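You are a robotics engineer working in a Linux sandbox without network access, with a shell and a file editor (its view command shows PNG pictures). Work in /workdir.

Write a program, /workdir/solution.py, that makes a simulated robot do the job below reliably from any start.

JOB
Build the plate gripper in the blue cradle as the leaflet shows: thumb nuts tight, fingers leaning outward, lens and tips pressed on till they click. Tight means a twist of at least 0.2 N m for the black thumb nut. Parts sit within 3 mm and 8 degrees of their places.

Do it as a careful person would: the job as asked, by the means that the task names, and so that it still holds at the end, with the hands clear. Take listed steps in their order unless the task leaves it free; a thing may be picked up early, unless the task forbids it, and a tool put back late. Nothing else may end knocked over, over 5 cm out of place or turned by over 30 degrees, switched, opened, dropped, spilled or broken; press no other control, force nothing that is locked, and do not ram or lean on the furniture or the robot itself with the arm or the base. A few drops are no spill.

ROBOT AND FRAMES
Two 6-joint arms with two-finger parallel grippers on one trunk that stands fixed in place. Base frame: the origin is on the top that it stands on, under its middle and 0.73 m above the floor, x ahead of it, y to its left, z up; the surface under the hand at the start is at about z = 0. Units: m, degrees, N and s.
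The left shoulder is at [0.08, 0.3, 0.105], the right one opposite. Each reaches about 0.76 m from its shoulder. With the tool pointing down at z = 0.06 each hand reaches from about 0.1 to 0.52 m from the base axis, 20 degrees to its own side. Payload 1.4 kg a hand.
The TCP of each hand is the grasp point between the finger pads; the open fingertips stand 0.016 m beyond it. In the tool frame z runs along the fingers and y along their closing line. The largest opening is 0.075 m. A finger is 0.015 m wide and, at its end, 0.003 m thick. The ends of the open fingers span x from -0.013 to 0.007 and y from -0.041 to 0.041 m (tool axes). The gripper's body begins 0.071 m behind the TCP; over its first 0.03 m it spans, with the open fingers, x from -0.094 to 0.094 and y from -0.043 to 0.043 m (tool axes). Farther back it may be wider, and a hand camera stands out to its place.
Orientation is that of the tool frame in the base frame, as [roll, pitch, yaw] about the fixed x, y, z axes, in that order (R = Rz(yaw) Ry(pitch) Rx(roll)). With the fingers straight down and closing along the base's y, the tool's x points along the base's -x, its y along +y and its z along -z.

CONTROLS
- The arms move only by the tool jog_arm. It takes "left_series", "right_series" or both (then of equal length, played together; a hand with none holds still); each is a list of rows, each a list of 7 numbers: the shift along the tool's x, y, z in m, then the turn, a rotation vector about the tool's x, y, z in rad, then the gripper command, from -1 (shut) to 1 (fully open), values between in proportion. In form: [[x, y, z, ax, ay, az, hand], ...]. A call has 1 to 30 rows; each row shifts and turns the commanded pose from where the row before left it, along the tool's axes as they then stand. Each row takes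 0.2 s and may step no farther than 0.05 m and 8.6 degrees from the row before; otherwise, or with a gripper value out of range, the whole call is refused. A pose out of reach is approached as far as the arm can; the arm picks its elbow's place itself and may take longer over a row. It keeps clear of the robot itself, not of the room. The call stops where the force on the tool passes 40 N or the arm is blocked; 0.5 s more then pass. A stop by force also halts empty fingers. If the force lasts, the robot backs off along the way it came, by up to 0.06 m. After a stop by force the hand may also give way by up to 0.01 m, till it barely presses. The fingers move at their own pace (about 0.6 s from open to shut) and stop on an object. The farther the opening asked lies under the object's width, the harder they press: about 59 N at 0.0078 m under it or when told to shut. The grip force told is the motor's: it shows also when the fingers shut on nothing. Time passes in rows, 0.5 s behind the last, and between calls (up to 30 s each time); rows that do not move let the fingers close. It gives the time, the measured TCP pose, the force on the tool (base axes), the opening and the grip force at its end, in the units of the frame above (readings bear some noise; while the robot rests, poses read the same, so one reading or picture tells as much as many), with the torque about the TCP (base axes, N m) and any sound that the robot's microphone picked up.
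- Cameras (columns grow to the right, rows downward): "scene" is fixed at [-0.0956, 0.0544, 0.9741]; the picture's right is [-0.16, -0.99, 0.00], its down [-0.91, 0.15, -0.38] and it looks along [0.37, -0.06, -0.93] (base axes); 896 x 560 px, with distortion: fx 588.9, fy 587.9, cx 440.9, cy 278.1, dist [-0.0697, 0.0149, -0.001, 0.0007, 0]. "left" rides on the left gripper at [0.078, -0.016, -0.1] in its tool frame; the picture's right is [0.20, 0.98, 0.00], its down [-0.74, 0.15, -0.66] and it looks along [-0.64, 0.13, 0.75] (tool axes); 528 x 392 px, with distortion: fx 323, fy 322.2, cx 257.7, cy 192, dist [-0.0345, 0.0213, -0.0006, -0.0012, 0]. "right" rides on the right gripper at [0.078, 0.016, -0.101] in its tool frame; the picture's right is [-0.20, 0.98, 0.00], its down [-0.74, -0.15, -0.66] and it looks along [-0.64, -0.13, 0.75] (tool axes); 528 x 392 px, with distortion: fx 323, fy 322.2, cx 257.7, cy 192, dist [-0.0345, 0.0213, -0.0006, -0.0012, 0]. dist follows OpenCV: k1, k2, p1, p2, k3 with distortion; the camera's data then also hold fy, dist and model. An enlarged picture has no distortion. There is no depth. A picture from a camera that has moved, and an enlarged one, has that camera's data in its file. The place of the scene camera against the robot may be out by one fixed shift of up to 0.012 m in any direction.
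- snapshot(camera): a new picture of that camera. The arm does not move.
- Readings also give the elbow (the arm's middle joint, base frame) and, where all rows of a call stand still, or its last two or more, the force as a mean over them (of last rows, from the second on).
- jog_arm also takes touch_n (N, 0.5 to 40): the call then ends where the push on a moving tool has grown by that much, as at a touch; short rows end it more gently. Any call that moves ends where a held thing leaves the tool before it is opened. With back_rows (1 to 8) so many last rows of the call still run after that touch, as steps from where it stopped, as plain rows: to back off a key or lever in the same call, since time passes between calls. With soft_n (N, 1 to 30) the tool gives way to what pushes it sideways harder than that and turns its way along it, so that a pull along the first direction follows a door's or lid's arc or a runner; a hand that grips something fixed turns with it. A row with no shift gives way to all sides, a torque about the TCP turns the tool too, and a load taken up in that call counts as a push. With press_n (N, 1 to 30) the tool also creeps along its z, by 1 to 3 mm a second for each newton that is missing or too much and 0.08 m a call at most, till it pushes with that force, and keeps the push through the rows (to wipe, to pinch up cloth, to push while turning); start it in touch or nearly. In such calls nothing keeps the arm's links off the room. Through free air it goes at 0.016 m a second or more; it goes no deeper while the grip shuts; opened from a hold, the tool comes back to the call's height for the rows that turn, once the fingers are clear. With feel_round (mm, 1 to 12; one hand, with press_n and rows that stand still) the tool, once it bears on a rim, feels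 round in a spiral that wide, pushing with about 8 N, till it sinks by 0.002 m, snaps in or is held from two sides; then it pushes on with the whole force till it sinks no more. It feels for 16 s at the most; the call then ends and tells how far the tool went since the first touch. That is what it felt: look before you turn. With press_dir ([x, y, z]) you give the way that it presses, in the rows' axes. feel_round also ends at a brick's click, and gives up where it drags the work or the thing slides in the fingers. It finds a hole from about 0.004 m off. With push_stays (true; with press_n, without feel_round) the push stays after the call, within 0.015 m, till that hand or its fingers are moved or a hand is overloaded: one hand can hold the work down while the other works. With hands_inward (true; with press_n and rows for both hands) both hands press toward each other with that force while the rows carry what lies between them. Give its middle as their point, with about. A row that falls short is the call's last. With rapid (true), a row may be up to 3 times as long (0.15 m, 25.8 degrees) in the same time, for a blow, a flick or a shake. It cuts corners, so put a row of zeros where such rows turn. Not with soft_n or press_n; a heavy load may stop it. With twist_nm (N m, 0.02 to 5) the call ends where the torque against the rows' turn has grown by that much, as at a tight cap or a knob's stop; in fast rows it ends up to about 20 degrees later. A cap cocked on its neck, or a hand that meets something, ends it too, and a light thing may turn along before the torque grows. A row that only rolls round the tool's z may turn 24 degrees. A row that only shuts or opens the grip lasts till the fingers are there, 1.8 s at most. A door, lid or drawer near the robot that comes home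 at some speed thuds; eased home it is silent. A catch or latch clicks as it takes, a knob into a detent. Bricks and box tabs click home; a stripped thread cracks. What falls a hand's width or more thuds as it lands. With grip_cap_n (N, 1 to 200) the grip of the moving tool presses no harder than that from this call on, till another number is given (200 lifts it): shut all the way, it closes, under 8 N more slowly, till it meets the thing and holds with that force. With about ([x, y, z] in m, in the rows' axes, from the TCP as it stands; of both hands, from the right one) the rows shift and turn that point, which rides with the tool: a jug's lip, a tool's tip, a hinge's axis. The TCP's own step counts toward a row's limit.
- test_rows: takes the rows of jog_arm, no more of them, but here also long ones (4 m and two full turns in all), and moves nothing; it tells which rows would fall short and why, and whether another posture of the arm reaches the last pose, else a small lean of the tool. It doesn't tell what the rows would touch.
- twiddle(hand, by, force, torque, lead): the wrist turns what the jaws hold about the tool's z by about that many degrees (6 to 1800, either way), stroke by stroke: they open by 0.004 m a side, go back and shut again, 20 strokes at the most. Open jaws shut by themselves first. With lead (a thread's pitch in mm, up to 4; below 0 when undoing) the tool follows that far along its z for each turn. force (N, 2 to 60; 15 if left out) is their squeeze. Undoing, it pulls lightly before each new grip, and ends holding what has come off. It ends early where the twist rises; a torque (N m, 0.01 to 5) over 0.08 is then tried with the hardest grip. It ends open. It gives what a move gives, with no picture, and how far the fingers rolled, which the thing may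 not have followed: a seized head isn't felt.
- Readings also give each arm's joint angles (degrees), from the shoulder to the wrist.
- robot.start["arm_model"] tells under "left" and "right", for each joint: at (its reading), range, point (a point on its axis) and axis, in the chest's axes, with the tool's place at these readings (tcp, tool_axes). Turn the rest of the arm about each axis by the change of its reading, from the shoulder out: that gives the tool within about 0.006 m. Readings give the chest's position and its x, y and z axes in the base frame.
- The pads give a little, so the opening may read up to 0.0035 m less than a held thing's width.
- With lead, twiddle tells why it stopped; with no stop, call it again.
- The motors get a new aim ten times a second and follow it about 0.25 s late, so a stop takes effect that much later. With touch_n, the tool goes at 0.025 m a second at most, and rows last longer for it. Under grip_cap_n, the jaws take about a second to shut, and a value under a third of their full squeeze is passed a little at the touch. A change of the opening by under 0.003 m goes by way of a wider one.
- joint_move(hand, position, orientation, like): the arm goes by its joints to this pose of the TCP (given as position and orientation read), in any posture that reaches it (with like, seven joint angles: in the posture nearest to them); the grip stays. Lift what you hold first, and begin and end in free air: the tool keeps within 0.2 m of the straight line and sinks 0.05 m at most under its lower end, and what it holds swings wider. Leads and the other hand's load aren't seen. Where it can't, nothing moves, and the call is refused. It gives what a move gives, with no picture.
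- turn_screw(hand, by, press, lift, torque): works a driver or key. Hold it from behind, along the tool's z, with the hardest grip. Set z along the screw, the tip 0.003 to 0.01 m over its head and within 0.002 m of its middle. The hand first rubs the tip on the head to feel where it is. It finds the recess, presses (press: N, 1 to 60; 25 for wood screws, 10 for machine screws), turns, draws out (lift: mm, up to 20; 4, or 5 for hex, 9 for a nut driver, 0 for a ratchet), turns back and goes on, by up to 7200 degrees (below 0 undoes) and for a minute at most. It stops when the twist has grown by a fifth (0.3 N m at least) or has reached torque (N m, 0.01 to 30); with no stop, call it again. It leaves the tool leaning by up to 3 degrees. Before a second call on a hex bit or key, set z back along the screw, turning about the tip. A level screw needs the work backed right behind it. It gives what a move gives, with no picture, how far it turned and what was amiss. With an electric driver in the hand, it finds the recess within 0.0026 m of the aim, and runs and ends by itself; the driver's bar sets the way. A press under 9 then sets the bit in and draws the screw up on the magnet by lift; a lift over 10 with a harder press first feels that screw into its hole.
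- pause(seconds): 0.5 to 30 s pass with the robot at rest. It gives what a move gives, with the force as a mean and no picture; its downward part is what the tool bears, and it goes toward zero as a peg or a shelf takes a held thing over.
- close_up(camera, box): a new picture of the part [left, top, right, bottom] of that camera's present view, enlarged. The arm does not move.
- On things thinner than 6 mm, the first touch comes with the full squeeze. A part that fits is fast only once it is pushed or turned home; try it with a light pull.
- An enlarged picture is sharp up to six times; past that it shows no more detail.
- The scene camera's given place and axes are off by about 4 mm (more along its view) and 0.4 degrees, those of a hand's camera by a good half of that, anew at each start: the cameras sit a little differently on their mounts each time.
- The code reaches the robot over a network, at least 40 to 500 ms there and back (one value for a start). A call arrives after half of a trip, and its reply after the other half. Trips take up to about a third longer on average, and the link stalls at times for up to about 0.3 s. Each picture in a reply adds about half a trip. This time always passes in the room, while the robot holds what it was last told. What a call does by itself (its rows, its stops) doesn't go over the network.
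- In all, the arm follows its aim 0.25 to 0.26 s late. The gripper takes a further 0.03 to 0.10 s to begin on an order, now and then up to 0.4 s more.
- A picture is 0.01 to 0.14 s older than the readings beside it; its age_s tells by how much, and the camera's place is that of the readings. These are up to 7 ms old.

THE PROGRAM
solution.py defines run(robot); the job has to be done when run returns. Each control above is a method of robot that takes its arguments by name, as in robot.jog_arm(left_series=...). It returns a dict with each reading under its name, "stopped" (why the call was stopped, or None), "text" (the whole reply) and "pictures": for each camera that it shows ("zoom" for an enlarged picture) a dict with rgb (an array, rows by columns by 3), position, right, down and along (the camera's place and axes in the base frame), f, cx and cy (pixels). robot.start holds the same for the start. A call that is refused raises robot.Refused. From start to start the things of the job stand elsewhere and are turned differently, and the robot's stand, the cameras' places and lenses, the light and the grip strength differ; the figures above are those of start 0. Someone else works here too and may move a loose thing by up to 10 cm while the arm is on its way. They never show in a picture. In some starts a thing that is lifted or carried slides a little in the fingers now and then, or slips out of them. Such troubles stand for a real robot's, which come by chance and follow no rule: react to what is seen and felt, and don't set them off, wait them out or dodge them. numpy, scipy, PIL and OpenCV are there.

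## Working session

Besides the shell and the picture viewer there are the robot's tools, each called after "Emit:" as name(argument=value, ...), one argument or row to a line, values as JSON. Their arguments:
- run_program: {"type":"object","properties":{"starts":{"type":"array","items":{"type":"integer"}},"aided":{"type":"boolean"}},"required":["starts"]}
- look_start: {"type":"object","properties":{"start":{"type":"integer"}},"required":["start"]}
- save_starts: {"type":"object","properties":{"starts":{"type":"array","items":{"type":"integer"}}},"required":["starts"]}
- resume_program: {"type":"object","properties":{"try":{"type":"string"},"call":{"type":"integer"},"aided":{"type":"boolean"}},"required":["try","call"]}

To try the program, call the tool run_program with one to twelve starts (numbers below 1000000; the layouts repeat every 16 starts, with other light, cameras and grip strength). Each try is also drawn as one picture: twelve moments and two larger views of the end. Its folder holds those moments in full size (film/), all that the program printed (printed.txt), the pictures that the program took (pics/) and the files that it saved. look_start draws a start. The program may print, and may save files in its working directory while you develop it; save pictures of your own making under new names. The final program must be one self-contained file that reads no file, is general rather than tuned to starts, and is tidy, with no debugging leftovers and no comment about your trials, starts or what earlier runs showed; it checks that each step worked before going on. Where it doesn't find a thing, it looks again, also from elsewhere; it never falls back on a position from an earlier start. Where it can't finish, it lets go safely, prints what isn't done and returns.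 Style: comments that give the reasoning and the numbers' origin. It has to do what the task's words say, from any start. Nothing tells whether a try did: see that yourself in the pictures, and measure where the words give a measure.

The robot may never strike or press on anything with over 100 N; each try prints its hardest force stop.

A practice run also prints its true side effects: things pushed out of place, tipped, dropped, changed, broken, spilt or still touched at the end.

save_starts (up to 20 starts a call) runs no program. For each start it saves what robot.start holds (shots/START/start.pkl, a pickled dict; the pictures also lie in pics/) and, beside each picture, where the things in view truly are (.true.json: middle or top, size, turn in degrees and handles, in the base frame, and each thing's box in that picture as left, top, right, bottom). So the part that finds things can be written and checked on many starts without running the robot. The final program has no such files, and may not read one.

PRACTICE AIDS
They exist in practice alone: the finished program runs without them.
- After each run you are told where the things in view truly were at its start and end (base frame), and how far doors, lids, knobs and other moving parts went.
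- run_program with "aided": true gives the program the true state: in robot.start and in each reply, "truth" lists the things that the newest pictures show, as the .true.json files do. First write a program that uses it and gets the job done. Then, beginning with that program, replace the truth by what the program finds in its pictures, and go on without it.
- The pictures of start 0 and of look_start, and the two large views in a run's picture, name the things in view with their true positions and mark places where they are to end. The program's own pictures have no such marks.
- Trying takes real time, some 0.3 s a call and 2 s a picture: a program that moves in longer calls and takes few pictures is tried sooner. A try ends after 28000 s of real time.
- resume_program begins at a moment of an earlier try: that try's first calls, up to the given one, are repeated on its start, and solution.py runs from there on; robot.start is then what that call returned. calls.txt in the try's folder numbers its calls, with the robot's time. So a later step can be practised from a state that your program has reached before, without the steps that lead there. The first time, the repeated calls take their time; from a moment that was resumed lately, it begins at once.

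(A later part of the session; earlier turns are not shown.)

```bash
cd /workdir; cat runs/003*/printed.txt | cut -c1-330; ls runs/003*/pics | wc -l
```

```text
/workdir/runs/003_start0 2
zero 0.64s 0.9 [0.3989, -0.2936, 0.1275] [179.2, -1.0, 179.8] [0.2, -0.2, -0.1] [0.6, 26.1, 0.0, 72.0, 82.9, 89.2, 0.8] [] None
time_s: 0.9
left_position: [0.3972, 0.2932, 0.1235]
left_orientation: [-179.3, -0.2, -180.0]
left_wrist_force: [0.8, 0.0, -0.4]
left_mean force: [-0.11, -0.17, 0.5]
left_ft_torque: [0.0, -0.02, 0.01]
left_grip_width: 0.0749
left_finger_force: 0.0
left_joint angles: [0.7, 24.8, 0.0, 74.7, 80.8, 89.3, 0.8]
left_elbow: [0.1899, 0.2966, 0.3455]
right_position: [0.3989, -0.2936, 0.1275]
right_orientation: [179.2, -1.0, 179.8]
right_wrist_force: [0.2, -0.2, -0.1]
right_mean force: [-0.09, 0.09, 0.1]
right_ft_torque: [0.01, 0.05, 0.02]
right_grip_width: 0.0751
right_finger_force: 0.2
right_joint angles: [0.6, 26.1, 0.0, 72.0, 82.9, 89.2, 0.8]
right_elbow: [0.1935, -0.2999, 0.3413]
right joints allow a turn about the tool's z of: [120.0, -120.0]
chest position: [0.0, -0.0001, 0.1049]
chest axes: [[1.0, 0.0, 0.0], [0.0, 1.0, 0.0], [0.0, 0.0, 1.0]]
dict_keys(['stopped', 'text', 'time_s', 'left_position', 'left_orientation', 'left_wrist_force', 'left_mean force', 'left_ft_torque', 'left_grip_width', 'left_finger_force', 'left_joint angles', 'left_elbow', 'right_position', 'right_orientation', 'right_wrist_force', 'right_mean force', 'right_ft_torque', 'right_grip_width', 'r
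zero 0.72s 1.9 [0.3989, -0.2936, 0.1275] [179.2, -1.0, 179.8] [0.2, 0.2, -0.1] [0.6, 26.1, 0.0, 72.0, 82.9, 89.2, 0.8] [] None
zero 0.79s 3.3 [0.3989, -0.2936, 0.1275] [179.2, -1.0, 179.8] [-0.8, 0.0, 0.4] [0.6, 26.1, 0.0, 72.0, 82.9, 89.2, 0.8] [] None
x+1mm 0.70s 4.2 [0.3988, -0.2938, 0.1274] [179.2, -1.0, 179.8] [1.1, 1.2, 0.4] [0.6, 26.1, 0.0, 72.1, 82.9, 89.2, 0.8] [] None
x+1mm 0.66s 5.2 [0.3987, -0.2936, 0.1273] [179.2, -1.0, 179.9] [2.5, 0.5, 1.0] [0.6, 26.0, 0.0, 72.1, 82.8, 89.2, 0.8] [] None
x+1mm 1.45s 6.2 [0.3986, -0.2937, 0.1273] [179.2, -1.0, 179.8] [2.3, 0.0, 1.0] [0.6, 26.0, 0.0, 72.2, 82.8, 89.2, 0.8] [] None
x+1mm 0.76s 7.2 [0.3975, -0.2937, 0.1261] [179.2, -1.3, 179.8] [3.7, -1.2, 1.0] [0.6, 26.0, 0.0, 72.5, 82.8, 89.2, 0.8] [] None
x+1mm 0.66s 8.2 [0.3967, -0.2938, 0.1256] [179.2, -1.5, 179.8] [2.6, 0.1, 0.8] [0.6, 25.9, 0.0, 72.7, 82.8, 89.2, 0.8] [] None
x-1mm 0.74s 9.1 [0.3967, -0.2935, 0.1257] [179.2, -1.5, 179.9] [2.1, -0.2, 0.5] [0.6, 26.0, 0.0, 72.7, 82.8, 89.2, 0.8] [] None
x-1mm 0.71s 10.2 [0.3967, -0.2935, 0.1257] [179.2, -1.5, 179.9] [2.6, 0.6, 0.9] [0.6, 26.0, 0.0, 72.7, 82.8, 89.2, 0.8] [] None
x-1mm 0.68s 11.1 [0.3968, -0.2939, 0.1258] [179.3, -1.5, 179.8] [0.4, 0.1, 1.3] [0.6, 26.0, 0.0, 72.6, 82.8, 89.2, 0.8] [] None
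x-1mm 1.29s 12.1 [0.3968, -0.2938, 0.1258] [179.2, -1.5, 179.8] [-0.8, 0.3, -0.6] [0.6, 26.0, 0.0, 72.6, 82.9, 89.2, 0.8] [] None
x-1mm 0.71s 13.1 [0.3969, -0.2937, 0.1259] [179.2, -1.5, 179.8] [-2.2, 0.0, -0.6] [0.6, 26.1, 0.0, 72.5, 82.9, 89.2, 0.8] [] None
y+1mm 0.61s 14.0 [0.397, -0.2933, 0.126] [179.2, -1.5, 179.9] [-0.8, -0.1, -1.3] [0.7, 26.1, 0.0, 72.5, 82.9, 89.2, 0.8] [] None
y+1mm 0.64s 15.0 [0.397, -0.2928, 0.126] [179.2, -1.5, 179.9] [-0.8, -0.5, 0.1] [0.7, 26.1, 0.0, 72.5, 82.9, 89.2, 0.8] [] None
y+1mm 0.70s 16.0 [0.3971, -0.2924, 0.1261] [179.2, -1.5, 180.0] [-1.8, -0.4, -1.1] [0.8, 26.1, 0.0, 72.5, 82.9, 89.2, 0.8] [] None
y+1mm 0.71s 17.0 [0.3972, -0.2924, 0.1261] [179.2, -1.5, 180.0] [-1.3, -0.7, -1.5] [0.8, 26.1, 0.0, 72.4, 82.9, 89.2, 0.8] [] None
y+1mm 1.39s 17.9 [0.3972, -0.2921, 0.1262] [179.2, -1.4, 179.9] [-1.9, -0.2, -0.9] [0.8, 26.1, 0.0, 72.4, 82.9, 89.2, 1.0] [] None
y-1mm 0.71s 18.9 [0.3973, -0.2919, 0.1262] [179.2, -1.4, 179.9] [-0.9, -0.7, -1.4] [0.9, 26.1, 0.0, 72.4, 82.9, 89.2, 1.0] [] None
y-1mm 0.64s 19.9 [0.3973, -0.2921, 0.1263] [179.2, -1.4, 179.8] [-1.6, 0.0, -1.2] [0.8, 26.1, 0.0, 72.4, 82.9, 89.2, 1.0] [] None
y-1mm 0.57s 20.9 [0.3974, -0.2921, 0.1263] [179.2, -1.4, 179.8] [-1.3, 0.4, -1.3] [0.8, 26.1, 0.0, 72.4, 82.9, 89.2, 1.0] [] None
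y-1mm 0.58s 21.8 [0.3974, -0.2925, 0.1263] [179.2, -1.4, 179.8] [-1.9, 0.1, -1.6] [0.8, 26.1, 0.0, 72.4, 82.9, 89.2, 1.0] [] None
y-1mm 0.70s 22.8 [0.3976, -0.2931, 0.1264] [179.3, -1.4, 179.7] [-1.6, 0.0, -0.8] [0.6, 26.1, 0.0, 72.3, 82.9, 89.2, 1.0] [] None
z-2mm 1.34s 23.8 [0.3974, -0.2931, 0.1268] [179.3, -1.4, 179.7] [-2.4, 0.1, -1.2] [0.7, 26.1, 0.0, 72.2, 83.1, 89.2, 1.0] [] None
z-2mm 0.80s 24.8 [0.3973, -0.2934, 0.1282] [179.3, -1.5, 179.6] [-2.9, -0.3, -0.6] [0.6, 26.1, 0.0, 71.9, 83.4, 89.2, 1.0] [] None
z-2mm 0.82s 25.8 [0.3967, -0.2936, 0.1294] [179.3, -1.5, 179.6] [-3.1, 0.1, -1.4] [0.6, 26.1, 0.0, 71.6, 83.8, 89.2, 1.0] [] None
z-2mm 0.81s 26.7 [0.3976, -0.2933, 0.1326] [179.3, -1.3, 179.7] [-2.4, 0.6, -1.3] [0.6, 26.2, 0.0, 70.8, 84.3, 89.2, 1.0] [] None
z+2mm 0.83s 27.7 [0.3972, -0.2933, 0.1328] [179.3, -1.4, 179.7] [-2.7, -0.4, -1.4] [0.6, 26.2, 0.0, 70.7, 84.4, 89.2, 1.0] [] None
z+2mm 0.61s 28.7 [0.3972, -0.2932, 0.1327] [179.3, -1.3, 179.7] [-0.3, 0.6, 0.6] [0.7, 26.1, 0.0, 70.8, 84.4, 89.2, 1.0] [] None
z+2mm 1.42s 29.6 [0.3975, -0.2932, 0.1326] [179.2, -1.3, 179.7] [0.8, 0.2, 0.2] [0.7, 26.1, 0.0, 70.8, 84.3, 89.2, 1.0] [] None
z+2mm 0.82s 30.7 [0.3991, -0.2932, 0.1324] [179.2, -0.9, 179.7] [1.2, 0.2, 1.3] [0.7, 26.1, 0.0, 70.9, 83.9, 89.2, 1.0] [] None
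big 0.86s 32.1 [0.316, -0.2052, 0.1615] [179.0, -0.2, -178.2] [0.9, 0.9, 1.4] [17.2, 9.8, 0.0, 85.7, 84.4, 88.9, 15.4] [] None
0.7277045249938965 time_s: 33.3
left_position: [0.3972, 0.2932, 0.1236]
left_orientation: [-179.3, -0.2, -179.9]
left_wrist_force: [0.7, 0.6, 0.0]
left_mean force: [-0.06, -0.16, 0.44]
left_ft_torque: [0.02, -0.01, -0.01]
left_grip_width: 0.0749
left_finger_force: 0.1
left_joint angles: [0.7, 24.8, 0.0, 74.7, 80.8, 89.3, 0.8]
left_elbow: [0.1899, 0.2966, 0.3455]
right_position: [0.313, -0.2034, 0.1603]
right_orientation: [179.1, -0.8, -179.8]
right_wrist_force: [2.3, 0.7, 1.4]
right_mean force: [2.28, 0.45, 1.15]
right_ft_torque: [0.0, -0.04, 0.0]
right_grip_width: 0.0751
right_finger_force: 0.1
right_joint angles: [17.5, 9.7, 0.0, 86.1, 84.6, 88.9, 17.3]
right_elbow: [0.1233, -0.2802, 0.3654]
chest position: [0.0, -0.0001, 0.1049]
chest axes: [[1.0, 0.0, 0.0], [0.0, 1.0, 0.0], [0.0, 0.0, 1.0]]
1.200256586074829 taken dict_keys(['stopped', 'text', 'taken', 'pictures'])
1.0039381980895996 1.98 times; it has an f, cx and cy of its own (393, 528, 3)
1.0655641555786133 0.99 times; it has an f, cx and cy of its own (393, 528, 3)
0.7456984519958496 time_s: 35.8
left_position: [0.3972, 0.2933, 0.1236]
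left_orientation: [-179.3, -0.2, -179.9]
left_wrist_force: [-0.2, 0.8, -0.3]
left_ft_torque: [-0.01, -0.02, -0.01]
left_grip_width: 0.0749
left_finger_force: 0.0
left_joint angles: [0.7, 24.8, 0.0, 74.7, 80.8, 89.3, 0.8]
left_elbow: [0.1899, 0.2966, 0.3455]
right_position: [0.2942, -0.1051, 0.1492]
right_orientation: [179.7, -1.1, -177.5]
right_wrist_force: [-3.5, -1.9, -2.3]
right_ft_torque: [-0.04, -0.03, 0.05]
right_grip_width: 0.0751
right_finger_force: 0.1
right_joint angles: [34.9, 16.1, 0.0, 80.8, 83.8, 89.2, 32.4]
right_elbow: [0.1376, -0.2474, 0.3582]
chest position: [0.0, -0.0001, 0.1049]
chest axes: [[1.0, 0.0, 0.0], [0.0, 1.0, 0.0], [0.0, 0.0, 1.0]]
0.4427046775817871 right hand would fall short: row 1 (row 1: joint 4 at its end (1 is at the shoulder); short by 0.45 m and 0.0 degrees; no clear posture reaches the last pose from here) dict_keys(['stopped', 'text', 'right hand would fall short', 'pictures'])
12
```

```bash
mkdir -p /workdir/dev; cd /workdir/dev; cat > k0.py <<'EOF'
import numpy as np, cv2, pickle, time
from scipy.spatial.transform import Rotation as Rot
def rv(v): return cv2.Rodrigues(np.asarray(v,float))[0]
def vr(R): return Rot.from_matrix(R).as_rotvec()
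def pose(R=None,p=(0,0,0)):
    T=np.eye(4); T[:3,3]=p
    if R is not None: T[:3,:3]=R
    return T
def inv(T): return pose(T[:3,:3].T,-T[:3,:3].T@T[:3,3])
def rz(a): return rv([0,0,a])
DOWN=np.diag([-1.,1,-1])
def read(r,h): return pose(Rot.from_euler('xyz',r[h+'_orientation'],degrees=True).as_matrix(),r[h+'_position'])
class Kin:
    def __init__(s,start,h):
        m=start['arm_model'][h]; J=[0,1,3,4,5,6]
        c=np.array([0,0,0.105])
        s.at=np.radians(m['at'])[J]; s.rng=np.radians(m['range'])[J]
        s.pt=np.array(m['point'])[J]+c; s.ax=np.array(m['axis'])[J]; s.ax/=np.linalg.norm(s.ax,axis=1)[:,None]
        u,_,v=np.linalg.svd(np.array(m['tool_axes']).T)
        s.T0=pose(u@v,np.array(m['tcp'])+c)
    def fk(s,q,jac=False):
        T=np.eye(4); A=[];P=[]
        for i in range(6):
            A.append(T[:3,:3]@s.ax[i]); P.append(T[:3,:3]@s.pt[i]+T[:3,3])
            R=rv(s.ax[i]*(q[i]-s.at[i])); T=T@pose(R,s.pt[i]-R@s.pt[i])
        T=T@s.T0
        if not jac: return T
        A=np.array(A);P=np.array(P)
        return T,np.vstack([np.cross(A,T[:3,3]-P).T,A.T]),P,A
    def ik(s,T,q=None):
        q=(s.at if q is None else q).copy()
        for i in range(60):
            F,J,_,_=s.fk(q,True)
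            e=np.r_[T[:3,3]-F[:3,3],vr(T[:3,:3]@F[:3,:3].T)]
            if np.abs(e).max()<1e-6: break
            W=np.array([1,1,1,.2,.2,.2]); Jw=J*W[:,None]
            d=np.linalg.solve(Jw.T@Jw+1e-6*np.eye(6),Jw.T@(e*W)); d*=min(1,.4/np.abs(d).max()); q+=d
        return q,np.abs(e).max()<1e-4 and (q>s.rng[:,0]+.03).all() and (q<s.rng[:,1]-.03).all()
def rows_between(A,B,g,step=.04,ang=.12):
    D=inv(A)@B; w=vr(D[:3,:3]); n=max(1,int(np.ceil(max(np.linalg.norm(D[:3,3])/step,np.linalg.norm(w)/ang))))
    out=[];R=np.eye(3)
    for i in range(n):
        out.append([*(R.T@D[:3,3]/n),*(w/n),g]); R=R@rv(w/n)
    return [[float(x) for x in r] for r in out]
class Arm:
    def __init__(s,robot,h):
        s.r=robot;s.h=h;s.k=Kin(robot.start,h);s.last=robot.start;s.cmd=read(robot.start,h);s.g=1.
        p=robot.start['pictures'].get(h)
        if p: s.cam=inv(s.cmd)@pose(np.array([p['right'],p['down'],p['along']]).T,p['position'])
    def now(s): return read(s.last,s.h)
    def go(s,*Ts,still=1,**k):
        rows=[]
        for T in Ts: rows+=rows_between(s.cmd,T,s.g); s.cmd=T
        rows+=[[0,0,0,0,0,0,s.g]]*still
        for i in range(0,len(rows),30):
            s.last=s.r.jog_arm(**{s.h+'_series':rows[i:i+30]},**k)
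            if s.last['stopped']: print('STOP',s.last['stopped'])
        return s.last
EOF
cd ..; cat > solution.py <<'EOF'
import sys; sys.path.insert(0,'/workdir/dev')
from k0 import *
def run(robot):
    A={h:Arm(robot,h) for h in('left','right')}
    tr=robot.start['truth']; log=[]
    def shot(a,tag,P,half):
        C=a.now()@a.cam; x=inv(C)@np.r_[P,1]; u=257.7+323*x[0]/x[2]; v=192+323*x[1]/x[2]
        hw=np.clip(323*half/x[2]+14,44,264); hh=hw*392/528
        u=np.clip(u,hw,528-hw); v=np.clip(v,hh,392-hh)
        r=robot.close_up(camera=a.h,box=[int(u-hw),int(v-hh),int(u+hw),int(v+hh)])
        log.append(dict(tag=tag,h=a.h,pic=r['pictures']['zoom'],read={k:v for k,v in a.last.items() if k not in('pictures','truth','text')}))
    things=[(t['name'],np.array(t['centre']),t['size']) for t in tr if t['name']!='leaflet']
    things.append(('cradle',np.array([0.30,-0.11,0.02]),[0.2,0.06,0.05]))
    seen=set()
    for name,P,size in things:
        if name in seen: continue
        seen.add(name)
        h='left' if P[1]>0 else 'right'; a=A[h]
        base=np.array([0.06,0.3 if h=='left' else -0.3]); d=P[:2]-base; az=np.arctan2(d[1],d[0])
        big=max(size)>0.1
        for dy,tilt in((-1.3,0),(0,0),(1.3,0),(0,-.45),(0.6,-.3)):
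            R=rz(az+dy)@DOWN@rv([0,tilt,0])
            dist=0.23 if big else 0.19
            ray=a.cam[:3,:3]@np.array([0,-.3,1.]); ray/=np.linalg.norm(ray)
            T=pose(R,P-R@(a.cam[:3,3]+ray*dist))
            if T[2,3]<0.09: T[2,3]=0.09
            q,ok=a.k.ik(T)
            if not ok or T[0,3]>0.46: print('skip',name,dy,tilt,np.degrees(q).round()); continue
            U=a.cmd.copy();U[2,3]=max(U[2,3],0.11); V=T.copy(); V[2,3]=max(V[2,3],0.11)
            a.go(U,V,T,still=2)
            shot(a,name,P,0.11 if big else max(size)*0.75)
            print(len(log),name,dy,tilt,(a.now()[:3,3]-T[:3,3]).round(4),np.abs(a.k.fk(np.radians(a.last[h+'_joint angles'])[[0,1,3,4,5,6]])-a.now()).max().round(4))
        U=a.cmd.copy();U[2,3]=0.14
        a.go(U,pose(DOWN,[0.35,base[1],0.15]))
    pickle.dump(log,open('log.pkl','wb'))
EOF
```

```text
(no output)
```

Emit:
run_program(
  starts=[0],
  aided=true,
)

```text
start 0: the program ran to its end; ended at 177 s after 102 calls; force stops 0; side effects: none; picture: runs/004_start0/film.png
truly, at the start (base frame, m): drive motor middle [0.193, 0.126, 0.025], turned -164.0 degrees; gripper housing middle [0.323, 0.263, 0.02], turned -22.0 degrees; crank disc middle [0.406, 0.086, 0.008], turned 112.0 degrees; gripper cover middle [0.38, -0.088, 0.014], turned -82.0 degrees; jaw slider middle [0.472, -0.058, 0.017], turned -112.0 degrees; gripper finger middle [0.384, -0.281, 0.032], turned 104.0 degrees; jaw slider middle [0.386, -0.221, 0.017], turned -98.0 degrees; gripper finger middle [0.219, -0.21, 0.032], turned 161.0 degrees; lamp lens middle [0.18, -0.316, 0.009], turned 111.0 degrees; black thumb nut middle [0.322, 0.062, 0.008], turned -141.0 degrees; finger tip middle [0.359, -0.383, 0.009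], turned -60.0 degrees; black thumb nut middle [0.441, -0.275, 0.008], turned 70.0 degrees; finger tip middle [0.505, -0.144, 0.009], turned -67.0 degrees; leaflet middle [0.634, -0.12, 0.133], turned -90.0 degrees
truly, at the end (base frame, m): drive motor middle [0.193, 0.126, 0.025], turned -164.0 degrees; gripper housing middle [0.323, 0.263, 0.02], turned -22.0 degrees; gripper cover middle [0.38, -0.088, 0.014], turned -82.0 degrees; jaw slider middle [0.472, -0.058, 0.017], turned -112.0 degrees; gripper finger middle [0.384, -0.281, 0.032], turned 104.0 degrees; jaw slider middle [0.386, -0.221, 0.017], turned -98.0 degrees; gripper finger middle [0.219, -0.21, 0.032], turned 161.0 degrees; lamp lens middle [0.18, -0.316, 0.009], turned 111.0 degrees; black thumb nut middle [0.322, 0.062, 0.008], turned -141.0 degrees; finger tip middle [0.359, -0.383, 0.009], turned -60.0 degrees; black thumb nut middle [0.441, -0.275, 0.008], turned 70.0 degrees; finger tip middle [0.505, -0.144, 0.009], turned -67.0 degrees; leaflet middle [0.634, -0.12, 0.133], turned -90.0 degrees
 motor 0.6 -0.3 [ 0.0008 -0.0001  0.0046] 0.0012
6 gripper housing -1.3 0 [ 0.0015  0.0018 -0.0009] 0.0014
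7 gripper housing 0 0 [-0.0056 -0.0005 -0.0009] 0.0016
8 gripper housing 1.3 0 [ 0.002  -0.0006 -0.0009] 0.0016
9 gripper housing 0 -0.45 [0.0009 0.0021 0.0021] 0.0009
10 gripper housing 0.6 -0.3 [-0.0024 -0.0001 -0.0015] 0.0013
11 crank disc -1.3 0 [0.001  0.0029 0.01  ] 0.0016
12 crank disc 0 0 [ 0.     -0.0019  0.0106] 0.0015
13 crank disc 1.3 0 [ 0.0009 -0.005   0.018 ] 0.0003
14 crank disc 0 -0.45 [ 0.0252 -0.0174  0.0189] 0.0018
15 crank disc 0.6 -0.3 [ 0.0194 -0.0006  0.0194] 0.0004
16 gripper cover -1.3 0 [-0.004  -0.0019 -0.0019] 0.0022
17 gripper cover 0 0 [ 0.0006 -0.0018  0.0021] 0.0003
18 gripper cover 1.3 0 [ 0.003  -0.0027 -0.0045] 0.0017
19 gripper cover 0 -0.45 [0.0001 0.0029 0.0003] 0.0012
20 gripper cover 0.6 -0.3 [-0.0021 -0.0002  0.0005] 0.0011
skip jaw slider -1.3 0 [ 25.  64.  16. 101.  90.  69.]
skip jaw slider 0 0 [ 30.  76.  -7. 111.  90.   0.]
skip jaw slider 1.3 0 [ 36.  63.  16. 100.  90. -69.]
21 jaw slider 0 -0.45 [-0.0018 -0.0014  0.015 ] 0.0015
skip jaw slider 0.6 -0.3 [ 29.  39.  59.  68.  80. -35.]
22 gripper finger -1.3 0 [0.0008 0.0019 0.0014] 0.0017
23 gripper finger 0 0 [-0.0008 -0.0027  0.0059] 0.0018
24 gripper finger 1.3 0 [ 0.0018 -0.0026 -0.003 ] 0.0014
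25 gripper finger 0 -0.45 [0.0021 0.003  0.0013] 0.0017
26 gripper finger 0.6 -0.3 [0.0015 0.0001 0.0036] 0.0009
27 lamp lens -1.3 0 [0.0027 0.0017 0.0045] 0.0008
28 lamp lens 0 0 [0.0012 0.0017 0.0041] 0.0002
29 lamp lens 1.3 0 [0.0012 0.0015 0.0038] 0.0004
30 lamp lens 0 -0.45 [ 0.0141 -0.0025  0.024 ] 0.0022
31 lamp lens 0.6 -0.3 [0.0196 0.0043 0.0202] 0.0022
32 black thumb nut -1.3 0 [ 0.0182 -0.0609 -0.006 ] 0.0017
33 black thumb nut 0 0 [ 0.0155 -0.0615 -0.0059] 0.0007
34 black thumb nut 1.3 0 [ 0.0146 -0.0633  0.0001] 0.0017
35 black thumb nut 0 -0.45 [ 0.0379 -0.0812  0.0005] 0.0017
36 black thumb nut 0.6 -0.3 [ 0.0351 -0.064   0.0007] 0.0022
37 finger tip -1.3 0 [ 0.0151  0.1111 -0.0141] 0.0014
38 finger tip 0 0 [ 0.0137  0.1067 -0.0099] 0.0006
39 finger tip 1.3 0 [ 0.0138  0.1039 -0.0203] 0.0012
40 finger tip 0 -0.45 [ 0.013   0.0947 -0.014 ] 0.0016
41 finger tip 0.6 -0.3 [ 0.0204  0.0975 -0.0067] 0.0012
42 cradle -1.3 0 [ 0.0358 -0.1083  0.0018] 0.0015
43 cradle 0 0 [ 0.0402 -0.0899  0.0018] 0.0015
44 cradle 1.3 0 [ 0.0239 -0.0808  0.0019] 0.0006
45 cradle 0 -0.45 [ 0.0768 -0.0613  0.0193] 0.0012
46 cradle 0.6 -0.3 [ 0.0486 -0.055   0.0081] 0.0014
```

```bash
cd /workdir; cat > dev/mont.py <<'EOF'
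import sys,numpy as np,cv2
def mont(ims,path,cols=3,labels=None,scale=1):
    ims=[cv2.resize(i,None,fx=scale,fy=scale,interpolation=cv2.INTER_AREA if scale<1 else cv2.INTER_CUBIC) if scale!=1 else i for i in ims]
    h=max(i.shape[0] for i in ims); w=max(i.shape[1] for i in ims); rows=(len(ims)+cols-1)//cols
    M=np.zeros((rows*h,cols*w,3),np.uint8)
    for k,i in enumerate(ims):
        y,x=k//cols*h,k%cols*w; M[y:y+i.shape[0],x:x+i.shape[1]]=i
        if labels: cv2.putText(M,str(labels[k]),(x+4,y+16),0,.5,(255,255,0),1,cv2.LINE_AA)
    cv2.imwrite(path,M[...,::-1])
EOF
python3 - <<'EOF'
import sys; sys.path.insert(0,'dev')
from k0 import *; from mont import mont
L=pickle.load(open('runs/004_start0/log.pkl','rb'))
for i,l in enumerate(L):
    if 7<i<16 or 27<i<33:
        r=l['read'];h=l['h']; print(i+1,r[h+'_position'],r[h+'_orientation'],r[h+'_joint angles'],r[h+'_mean force'],[ (k,v) for k,v in r.items() if not k.startswith(('left_','right_','chest','time','stopped'))])
mont([l['pic']['rgb'][::-1,::-1] for l in L[:9]],'pics/a.png',3,list(range(9)))
EOF
sed -n 18,32p runs/004_start0/calls.txt
```

```text
9 [0.264, 0.2702, 0.115] [179.5, 25.6, 173.2] [9.1, -29.4, 0.0, 129.6, 54.3, 91.5, 2.1] [1.18, 0.53, 1.6] [("left joints allow a turn about the tool's z of", [130.0, -130.0])]
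10 [0.2813, 0.2397, 0.1193] [-179.3, 17.0, -153.5] [16.0, -14.4, 0.0, 117.7, 63.6, 100.9, 41.1] [-1.41, 0.98, -1.31] [("left joints allow a turn about the tool's z of", [170.0, -70.0])]
11 [0.4064, 0.0865, 0.1] [178.8, 0.1, 74.8] [37.6, 33.3, 0.0, 67.2, 78.4, 90.4, -67.7] [0.1, 0.71, 0.78] [("left joints allow a turn about the tool's z of", [40.0, -190.0])]
12 [0.4082, 0.0828, 0.1006] [179.6, 1.4, 147.1] [32.2, 43.0, 0.0, 50.8, 84.8, 90.3, -0.8] [-0.47, 0.28, 1.22] [("left joints allow a turn about the tool's z of", [120.0, -120.0])]
18 41.3 s jog_arm
19 41.6 s close_up
20 44.5 s jog_arm
21 44.7 s close_up
22 47.1 s jog_arm
23 51.9 s jog_arm
24 52.3 s close_up
25 56.2 s jog_arm
26 56.4 s close_up
27 57.5 s jog_arm
28 57.7 s close_up
29 58.8 s jog_arm
30 59.1 s close_up
31 60.2 s jog_arm
32 60.4 s close_upTraceback (most recent call last):
  File "<stdin>", line 6, in <module>
KeyError: 'left_mean force'
```

View /workdir/pics/a.png

```text
The path /workdir/pics/a.png does not exist. Please provide a valid path.
```

```bash
cd /workdir; python3 - <<'EOF'
import sys; sys.path.insert(0,'dev')
from k0 import *; from mont import mont
L=pickle.load(open('runs/004_start0/log.pkl','rb'))
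for i,l in enumerate(L):
    if 11<i<16 or 27<i<33:
        r=l['read'];h=l['h']; print(i+1,r[h+'_position'],r[h+'_orientation'],r[h+'_joint angles'],r.get(h+'_mean force'),[ (k,v) for k,v in r.items() if not k.startswith(('left_','right_','chest','time','stopped'))])
mont([l['pic']['rgb'][::-1,::-1] for l in L[:9]],'pics/a.png',3,list(range(9)))
EOF
```

```text
13 [0.4087, 0.0828, 0.108] [179.7, 1.6, 147.1] [32.1, 43.4, 0.0, 48.4, 86.6, 90.3, -0.8] None [('left hand out of reach, approached as far as the arm can', 'row 1 (row 1: joint 4 at its end (1 is at the shoulder); short by 0.006 m and 0.0 degrees)'), ("left joints allow a turn about the tool's z of", [120.0, -120.0])]
14 [0.406, 0.0843, 0.1089] [179.7, 0.8, 147.2] [32.1, 43.4, 0.0, 48.2, 87.5, 90.3, -0.7] None [('left hand out of reach, approached as far as the arm can', 'row 1 (row 1: joint 4 at its end (1 is at the shoulder); short by 0.018 m and 0.0 degrees)'), ("left joints allow a turn about the tool's z of", [120.0, -120.0])]
15 [0.4061, 0.0846, 0.1094] [179.7, 0.9, 147.2] [32.1, 43.4, 0.0, 48.2, 87.5, 90.3, -0.7] None [('left hand out of reach, approached as far as the arm can', 'row 1 (row 1: joint 4 at its end (1 is at the shoulder); short by 0.019 m and 0.0 degrees)'), ("left joints allow a turn about the tool's z of", [120.0, -120.0])]
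16 [0.3672, -0.0772, 0.1216] [179.9, -0.9, 139.8] [29.3, 27.5, 0.0, 71.2, 81.4, 89.1, 69.6] [-3.71, -1.95, -1.68] [("right joints allow a turn about the tool's z of", [40.0, -40.0])]
29 [0.1812, -0.3132, 0.0938] [179.6, 0.6, -114.3] [10.2, -29.6, 0.0, 133.4, 76.2, 89.3, -55.5] [1.18, -0.37, 1.37] [("right joints allow a turn about the tool's z of", [170.0, -30.0])]
30 [0.1637, -0.3139, 0.114] [-174.9, 14.9, -154.7] [-0.4, -44.8, 0.0, 133.8, 75.5, 88.2, -24.8] None [('right hand out of reach, approached as far as the arm can', "row 9 (row 9: the arm would meet the robot's body; short by 0.002 m and 6.0 degrees)"), ("right joints allow a turn about the tool's z of", [0.0, -10.0])]
31 [0.1811, -0.3205, 0.1102] [178.1, 5.7, -124.0] [-0.4, -30.2, 0.0, 129.2, 79.3, 84.2, -56.4] [0.89, 0.36, 1.14] [("right joints allow a turn about the tool's z of", [180.0, -50.0])]
32 [0.3391, -0.0012, 0.084] [179.8, -0.5, 95.7] [50.8, 41.9, 0.0, 56.7, 81.7, 90.5, -33.6] None [('left hand out of reach, approached as far as the arm can', 'row 10 (row 10: the arm would meet the other arm; short by 0.015 m and 7.0 degrees)'), ("left joints allow a turn about the tool's z of", [80.0, -160.0])]
33 [0.3394, -0.0011, 0.0841] [179.8, -0.5, 95.2] [50.8, 41.9, 0.0, 56.7, 81.7, 90.4, -34.0] None [('left hand out of reach, approached as far as the arm can', 'row 1 (row 1: the arm would meet the other arm; short by 0.019 m and 0.0 degrees)'), ("left joints allow a turn about the tool's z of", [80.0, -160.0])]
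```

View /workdir/pics/a.png

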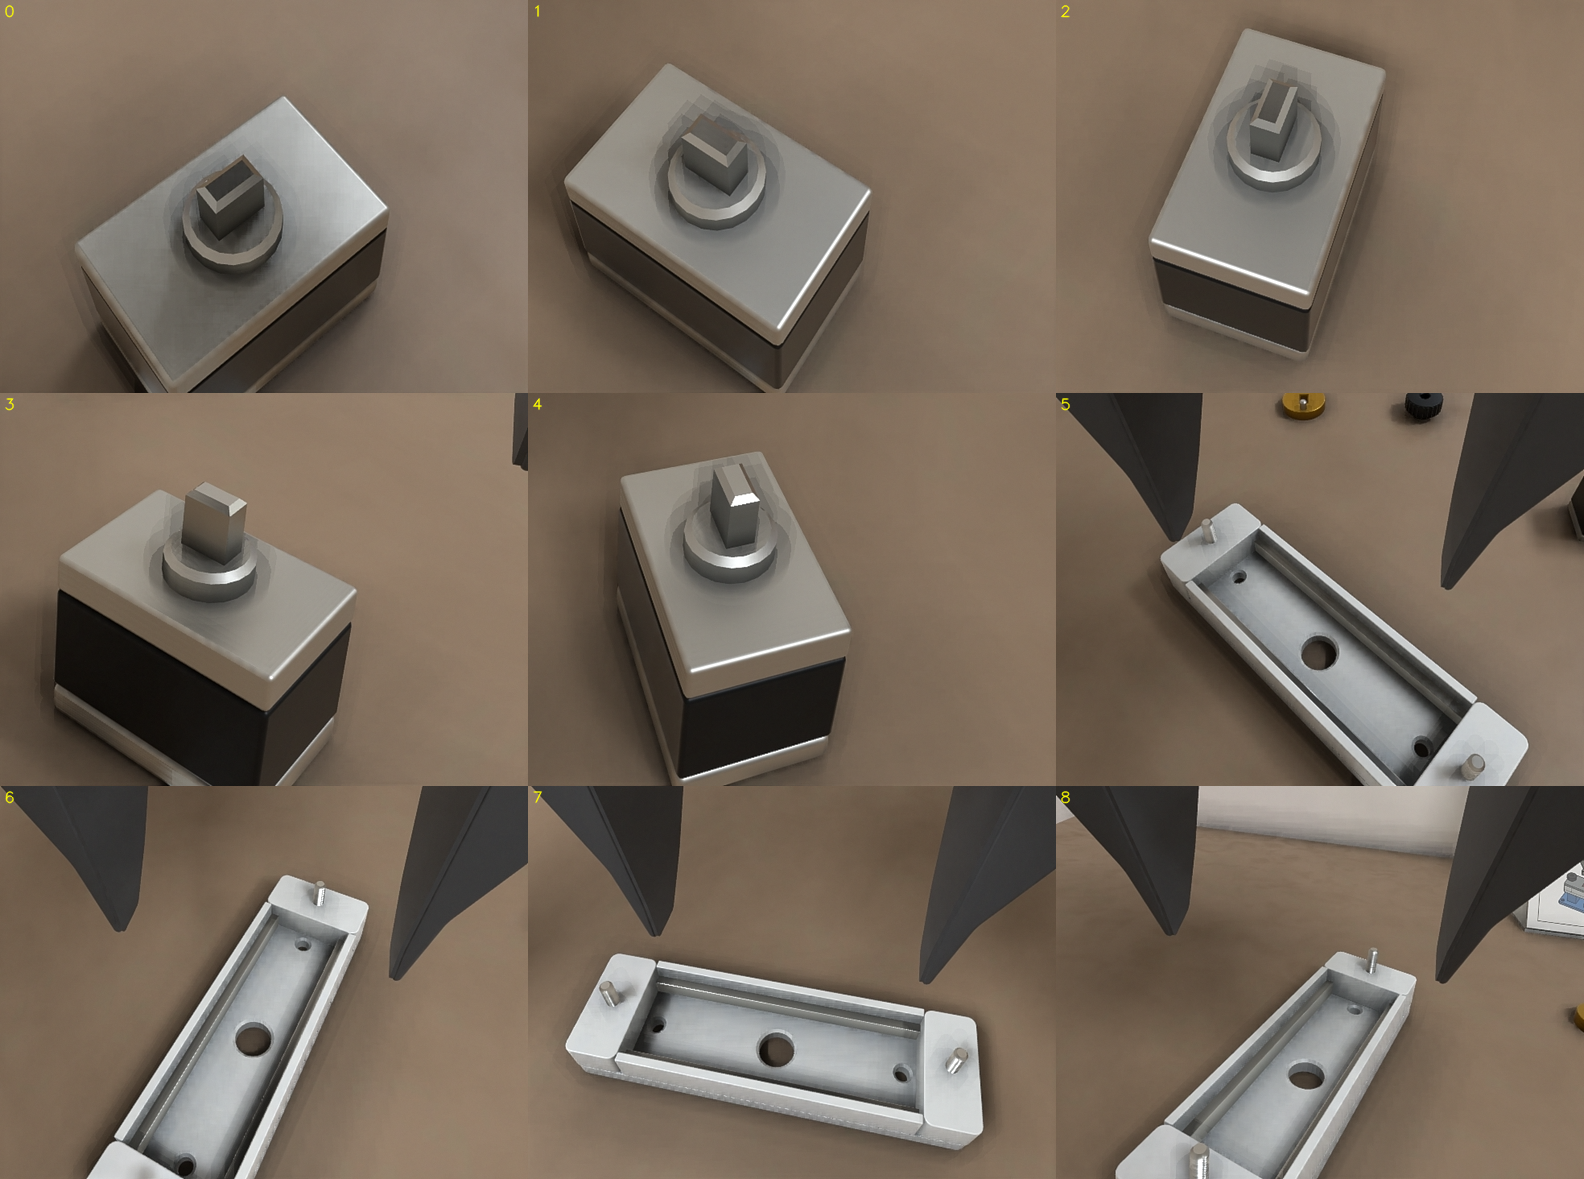

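```bash
cd /workdir; python3 - <<'EOF'
import sys; sys.path.insert(0,'dev')
from k0 import *; from mont import mont
L=pickle.load(open('runs/004_start0/log.pkl','rb'))
I=[10,11,15,16,18,20,21,22,23,24,26,27]
mont([L[i]['pic']['rgb'][::-1,::-1] for i in I],'pics/a.png',3,I)
EOF
```

```text
(no output)
```

View /workdir/pics/a.png

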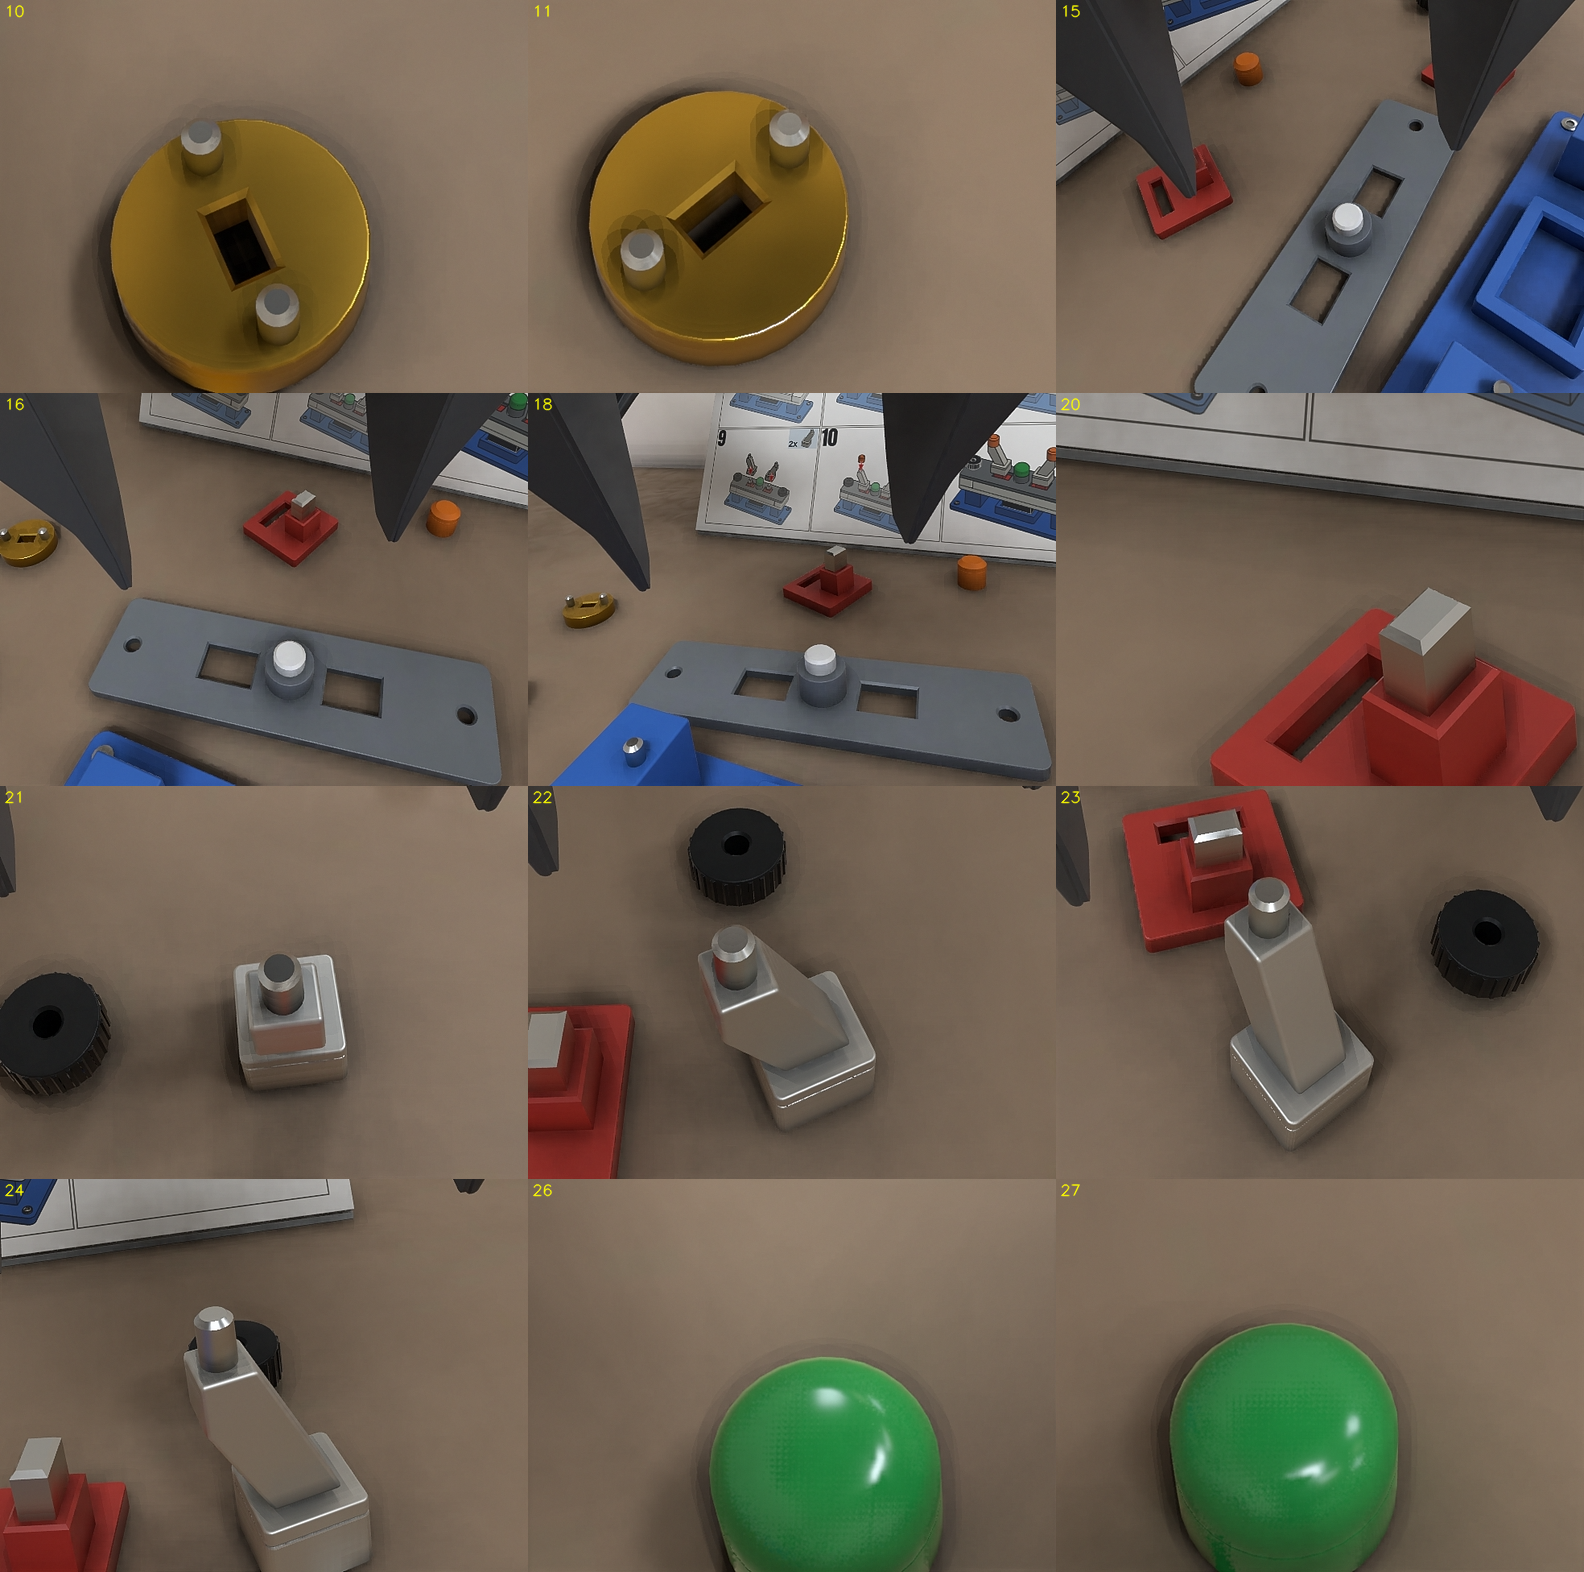

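```bash
cd /workdir; cat > solution.py <<'EOF'
import sys; sys.path.insert(0,'/workdir/dev')
from k0 import *
def clean(r): return {k:v for k,v in r.items() if k not in('pictures','truth','text')}
def run(robot):
    A={h:Arm(robot,h) for h in('left','right')}
    tr=robot.start['truth']; log=[]; dyn=[]
    rng=np.random.default_rng(0)
    def jm(a,T):
        try:
            a.last=robot.joint_move(hand=a.h,position=[float(x) for x in T[:3,3]],orientation=[float(x) for x in Rot.from_matrix(T[:3,:3]).as_euler('xyz',degrees=True)]); a.cmd=T.copy()
            a.go(still=2); return True
        except robot.Refused as e: print('refused',e); return False
    def shot(a,tag,P,half):
        C=a.now()@a.cam; x=inv(C)@np.r_[P,1]; u=257.7+323*x[0]/x[2]; v=192+323*x[1]/x[2]
        hw=np.clip(323*half/x[2]+18,44,264); hh=hw*392/528
        u=np.clip(u,hw,528-hw); v=np.clip(v,hh,392-hh)
        r=robot.close_up(camera=a.h,box=[int(u-hw),int(v-hh),int(u+hw),int(v+hh)])
        log.append(dict(tag=tag,h=a.h,pic=r['pictures']['zoom'],read=clean(a.last),P=P,cmd=a.cmd.copy()))
    def view(a,P,dy,tilt,dist,roll=0,up=-.3):
        base=np.array([0.06,0.3 if a.h=='left' else -0.3]); d=P[:2]-base; az=np.arctan2(d[1],d[0])
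        R=rz(az+dy)@DOWN@rv([roll,tilt,0])
        ray=a.cam[:3,:3]@np.array([0,up,1.]); ray/=np.linalg.norm(ray)
        T=pose(R,P-R@(a.cam[:3,3]+ray*dist))
        if T[2,3]<0.1: T[2,3]=0.1
        q,ok=a.k.ik(T)
        return T if ok and T[0,3]<0.45 else None
    park={'left':pose(rz(.5)@DOWN,[0.3,0.43,0.15]),'right':pose(rz(-.5)@DOWN,[0.3,-0.43,0.15])}
    P=np.array([0.295,-0.115,0.02])
    for h in ('left','right'):
        a=A[h]; o=A['left' if h=='right' else 'right']; jm(o,park[o.h]); n=0
        while n<26:
            T=view(a,P,rng.uniform(-1.9,1.9),rng.uniform(-.6,.6),rng.uniform(.2,.36),rng.uniform(-.35,.35),rng.uniform(-.35,-.1))
            if T is None or not jm(a,T): continue
            shot(a,'cradle',P,0.12); n+=1
    a=A['right']
    for name,Q,half in (('slider',[0.386,-0.221,0.017],.035),('tip',[0.359,-0.383,0.009],.015),('nut',[0.441,-0.275,0.008],.02),('lens',[0.18,-0.316,0.009],.018),('finger',[0.219,-0.21,0.032],.045)):
        Q=np.array(Q)
        for dy,tilt in((-1.4,-.2),(0,-.1),(1.4,-.2),(0.3,-.5),(-.7,.3)):
            T=view(a,Q,dy,tilt,.2)
            if T is not None and jm(a,T): shot(a,name,Q,half)
    T=pose(rz(.6)@DOWN,[0.3,-0.12,0.13]); jm(a,T); q0=a.k.ik(T)[0]
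    def jq(qs,still=1):
        a.go(*[a.k.fk(q) for q in qs],still=still); dyn.append(dict(qs=np.array(qs),read=clean(a.last)))
    w=np.radians([.2,.2,.25,.4,.4,.6])
    for k in list(range(1,9))+list(range(7,-9,-1))+list(range(-7,1)): jq([q0+k*w])
    for n,amp in((6,6),(10,6),(16,6),(10,9),(10,4)):
        for i in range(5):
            q=q0+rng.uniform(-4,4,6)*w
            jq([q+w*amp*(-1)**j*(1-j/n) for j in range(n+1)])
    pickle.dump((log,dyn,robot.start),open('log.pkl','wb'))
EOF
```

```text
(no output)
```

Emit:
run_program(
  starts=[0],
  aided=true,
)

```text
start 0: the program ran to its end; ended at 381 s after 279 calls; force stops 1, the hardest at 40 N; side effects: none; picture: runs/005_start0/film.png
truly, at the start (base frame, m): drive motor middle [0.193, 0.126, 0.025], turned -164.0 degrees; gripper housing middle [0.323, 0.263, 0.02], turned -22.0 degrees; crank disc middle [0.406, 0.086, 0.008], turned 112.0 degrees; gripper cover middle [0.38, -0.088, 0.014], turned -82.0 degrees; jaw slider middle [0.472, -0.058, 0.017], turned -112.0 degrees; gripper finger middle [0.384, -0.281, 0.032], turned 104.0 degrees; jaw slider middle [0.386, -0.221, 0.017], turned -98.0 degrees; gripper finger middle [0.219, -0.21, 0.032], turned 161.0 degrees; lamp lens middle [0.18, -0.316, 0.009], turned 111.0 degrees; black thumb nut middle [0.322, 0.062, 0.008], turned -141.0 degrees; finger tip middle [0.359, -0.383, 0.009], turned -60.0 degrees; black thumb nut middle [0.441, -0.275, 0.008], turned 70.0 degrees; finger tip middle [0.505, -0.144, 0.009], turned -67.0 degrees; leaflet middle [0.634, -0.12, 0.133], turned -90.0 degrees
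truly, at the end (base frame, m): drive motor middle [0.193, 0.126, 0.025], turned -164.0 degrees; gripper housing middle [0.323, 0.263, 0.02], turned -22.0 degrees; crank disc middle [0.406, 0.086, 0.008], turned 112.0 degrees; gripper cover middle [0.38, -0.088, 0.014], turned -82.0 degrees; jaw slider middle [0.472, -0.058, 0.017], turned -112.0 degrees; gripper finger middle [0.384, -0.281, 0.032], turned 104.0 degrees; jaw slider middle [0.386, -0.221, 0.017], turned -98.0 degrees; gripper finger middle [0.219, -0.21, 0.032], turned 161.0 degrees; lamp lens middle [0.18, -0.316, 0.009], turned 111.0 degrees; black thumb nut middle [0.322, 0.062, 0.008], turned -141.0 degrees; black thumb nut middle [0.441, -0.275, 0.008], turned 70.0 degrees; leaflet middle [0.634, -0.12, 0.133], turned -90.0 degrees
refused it found no way there; nothing moved
refused it found no way there; nothing moved
refused it found no way there; nothing moved
```

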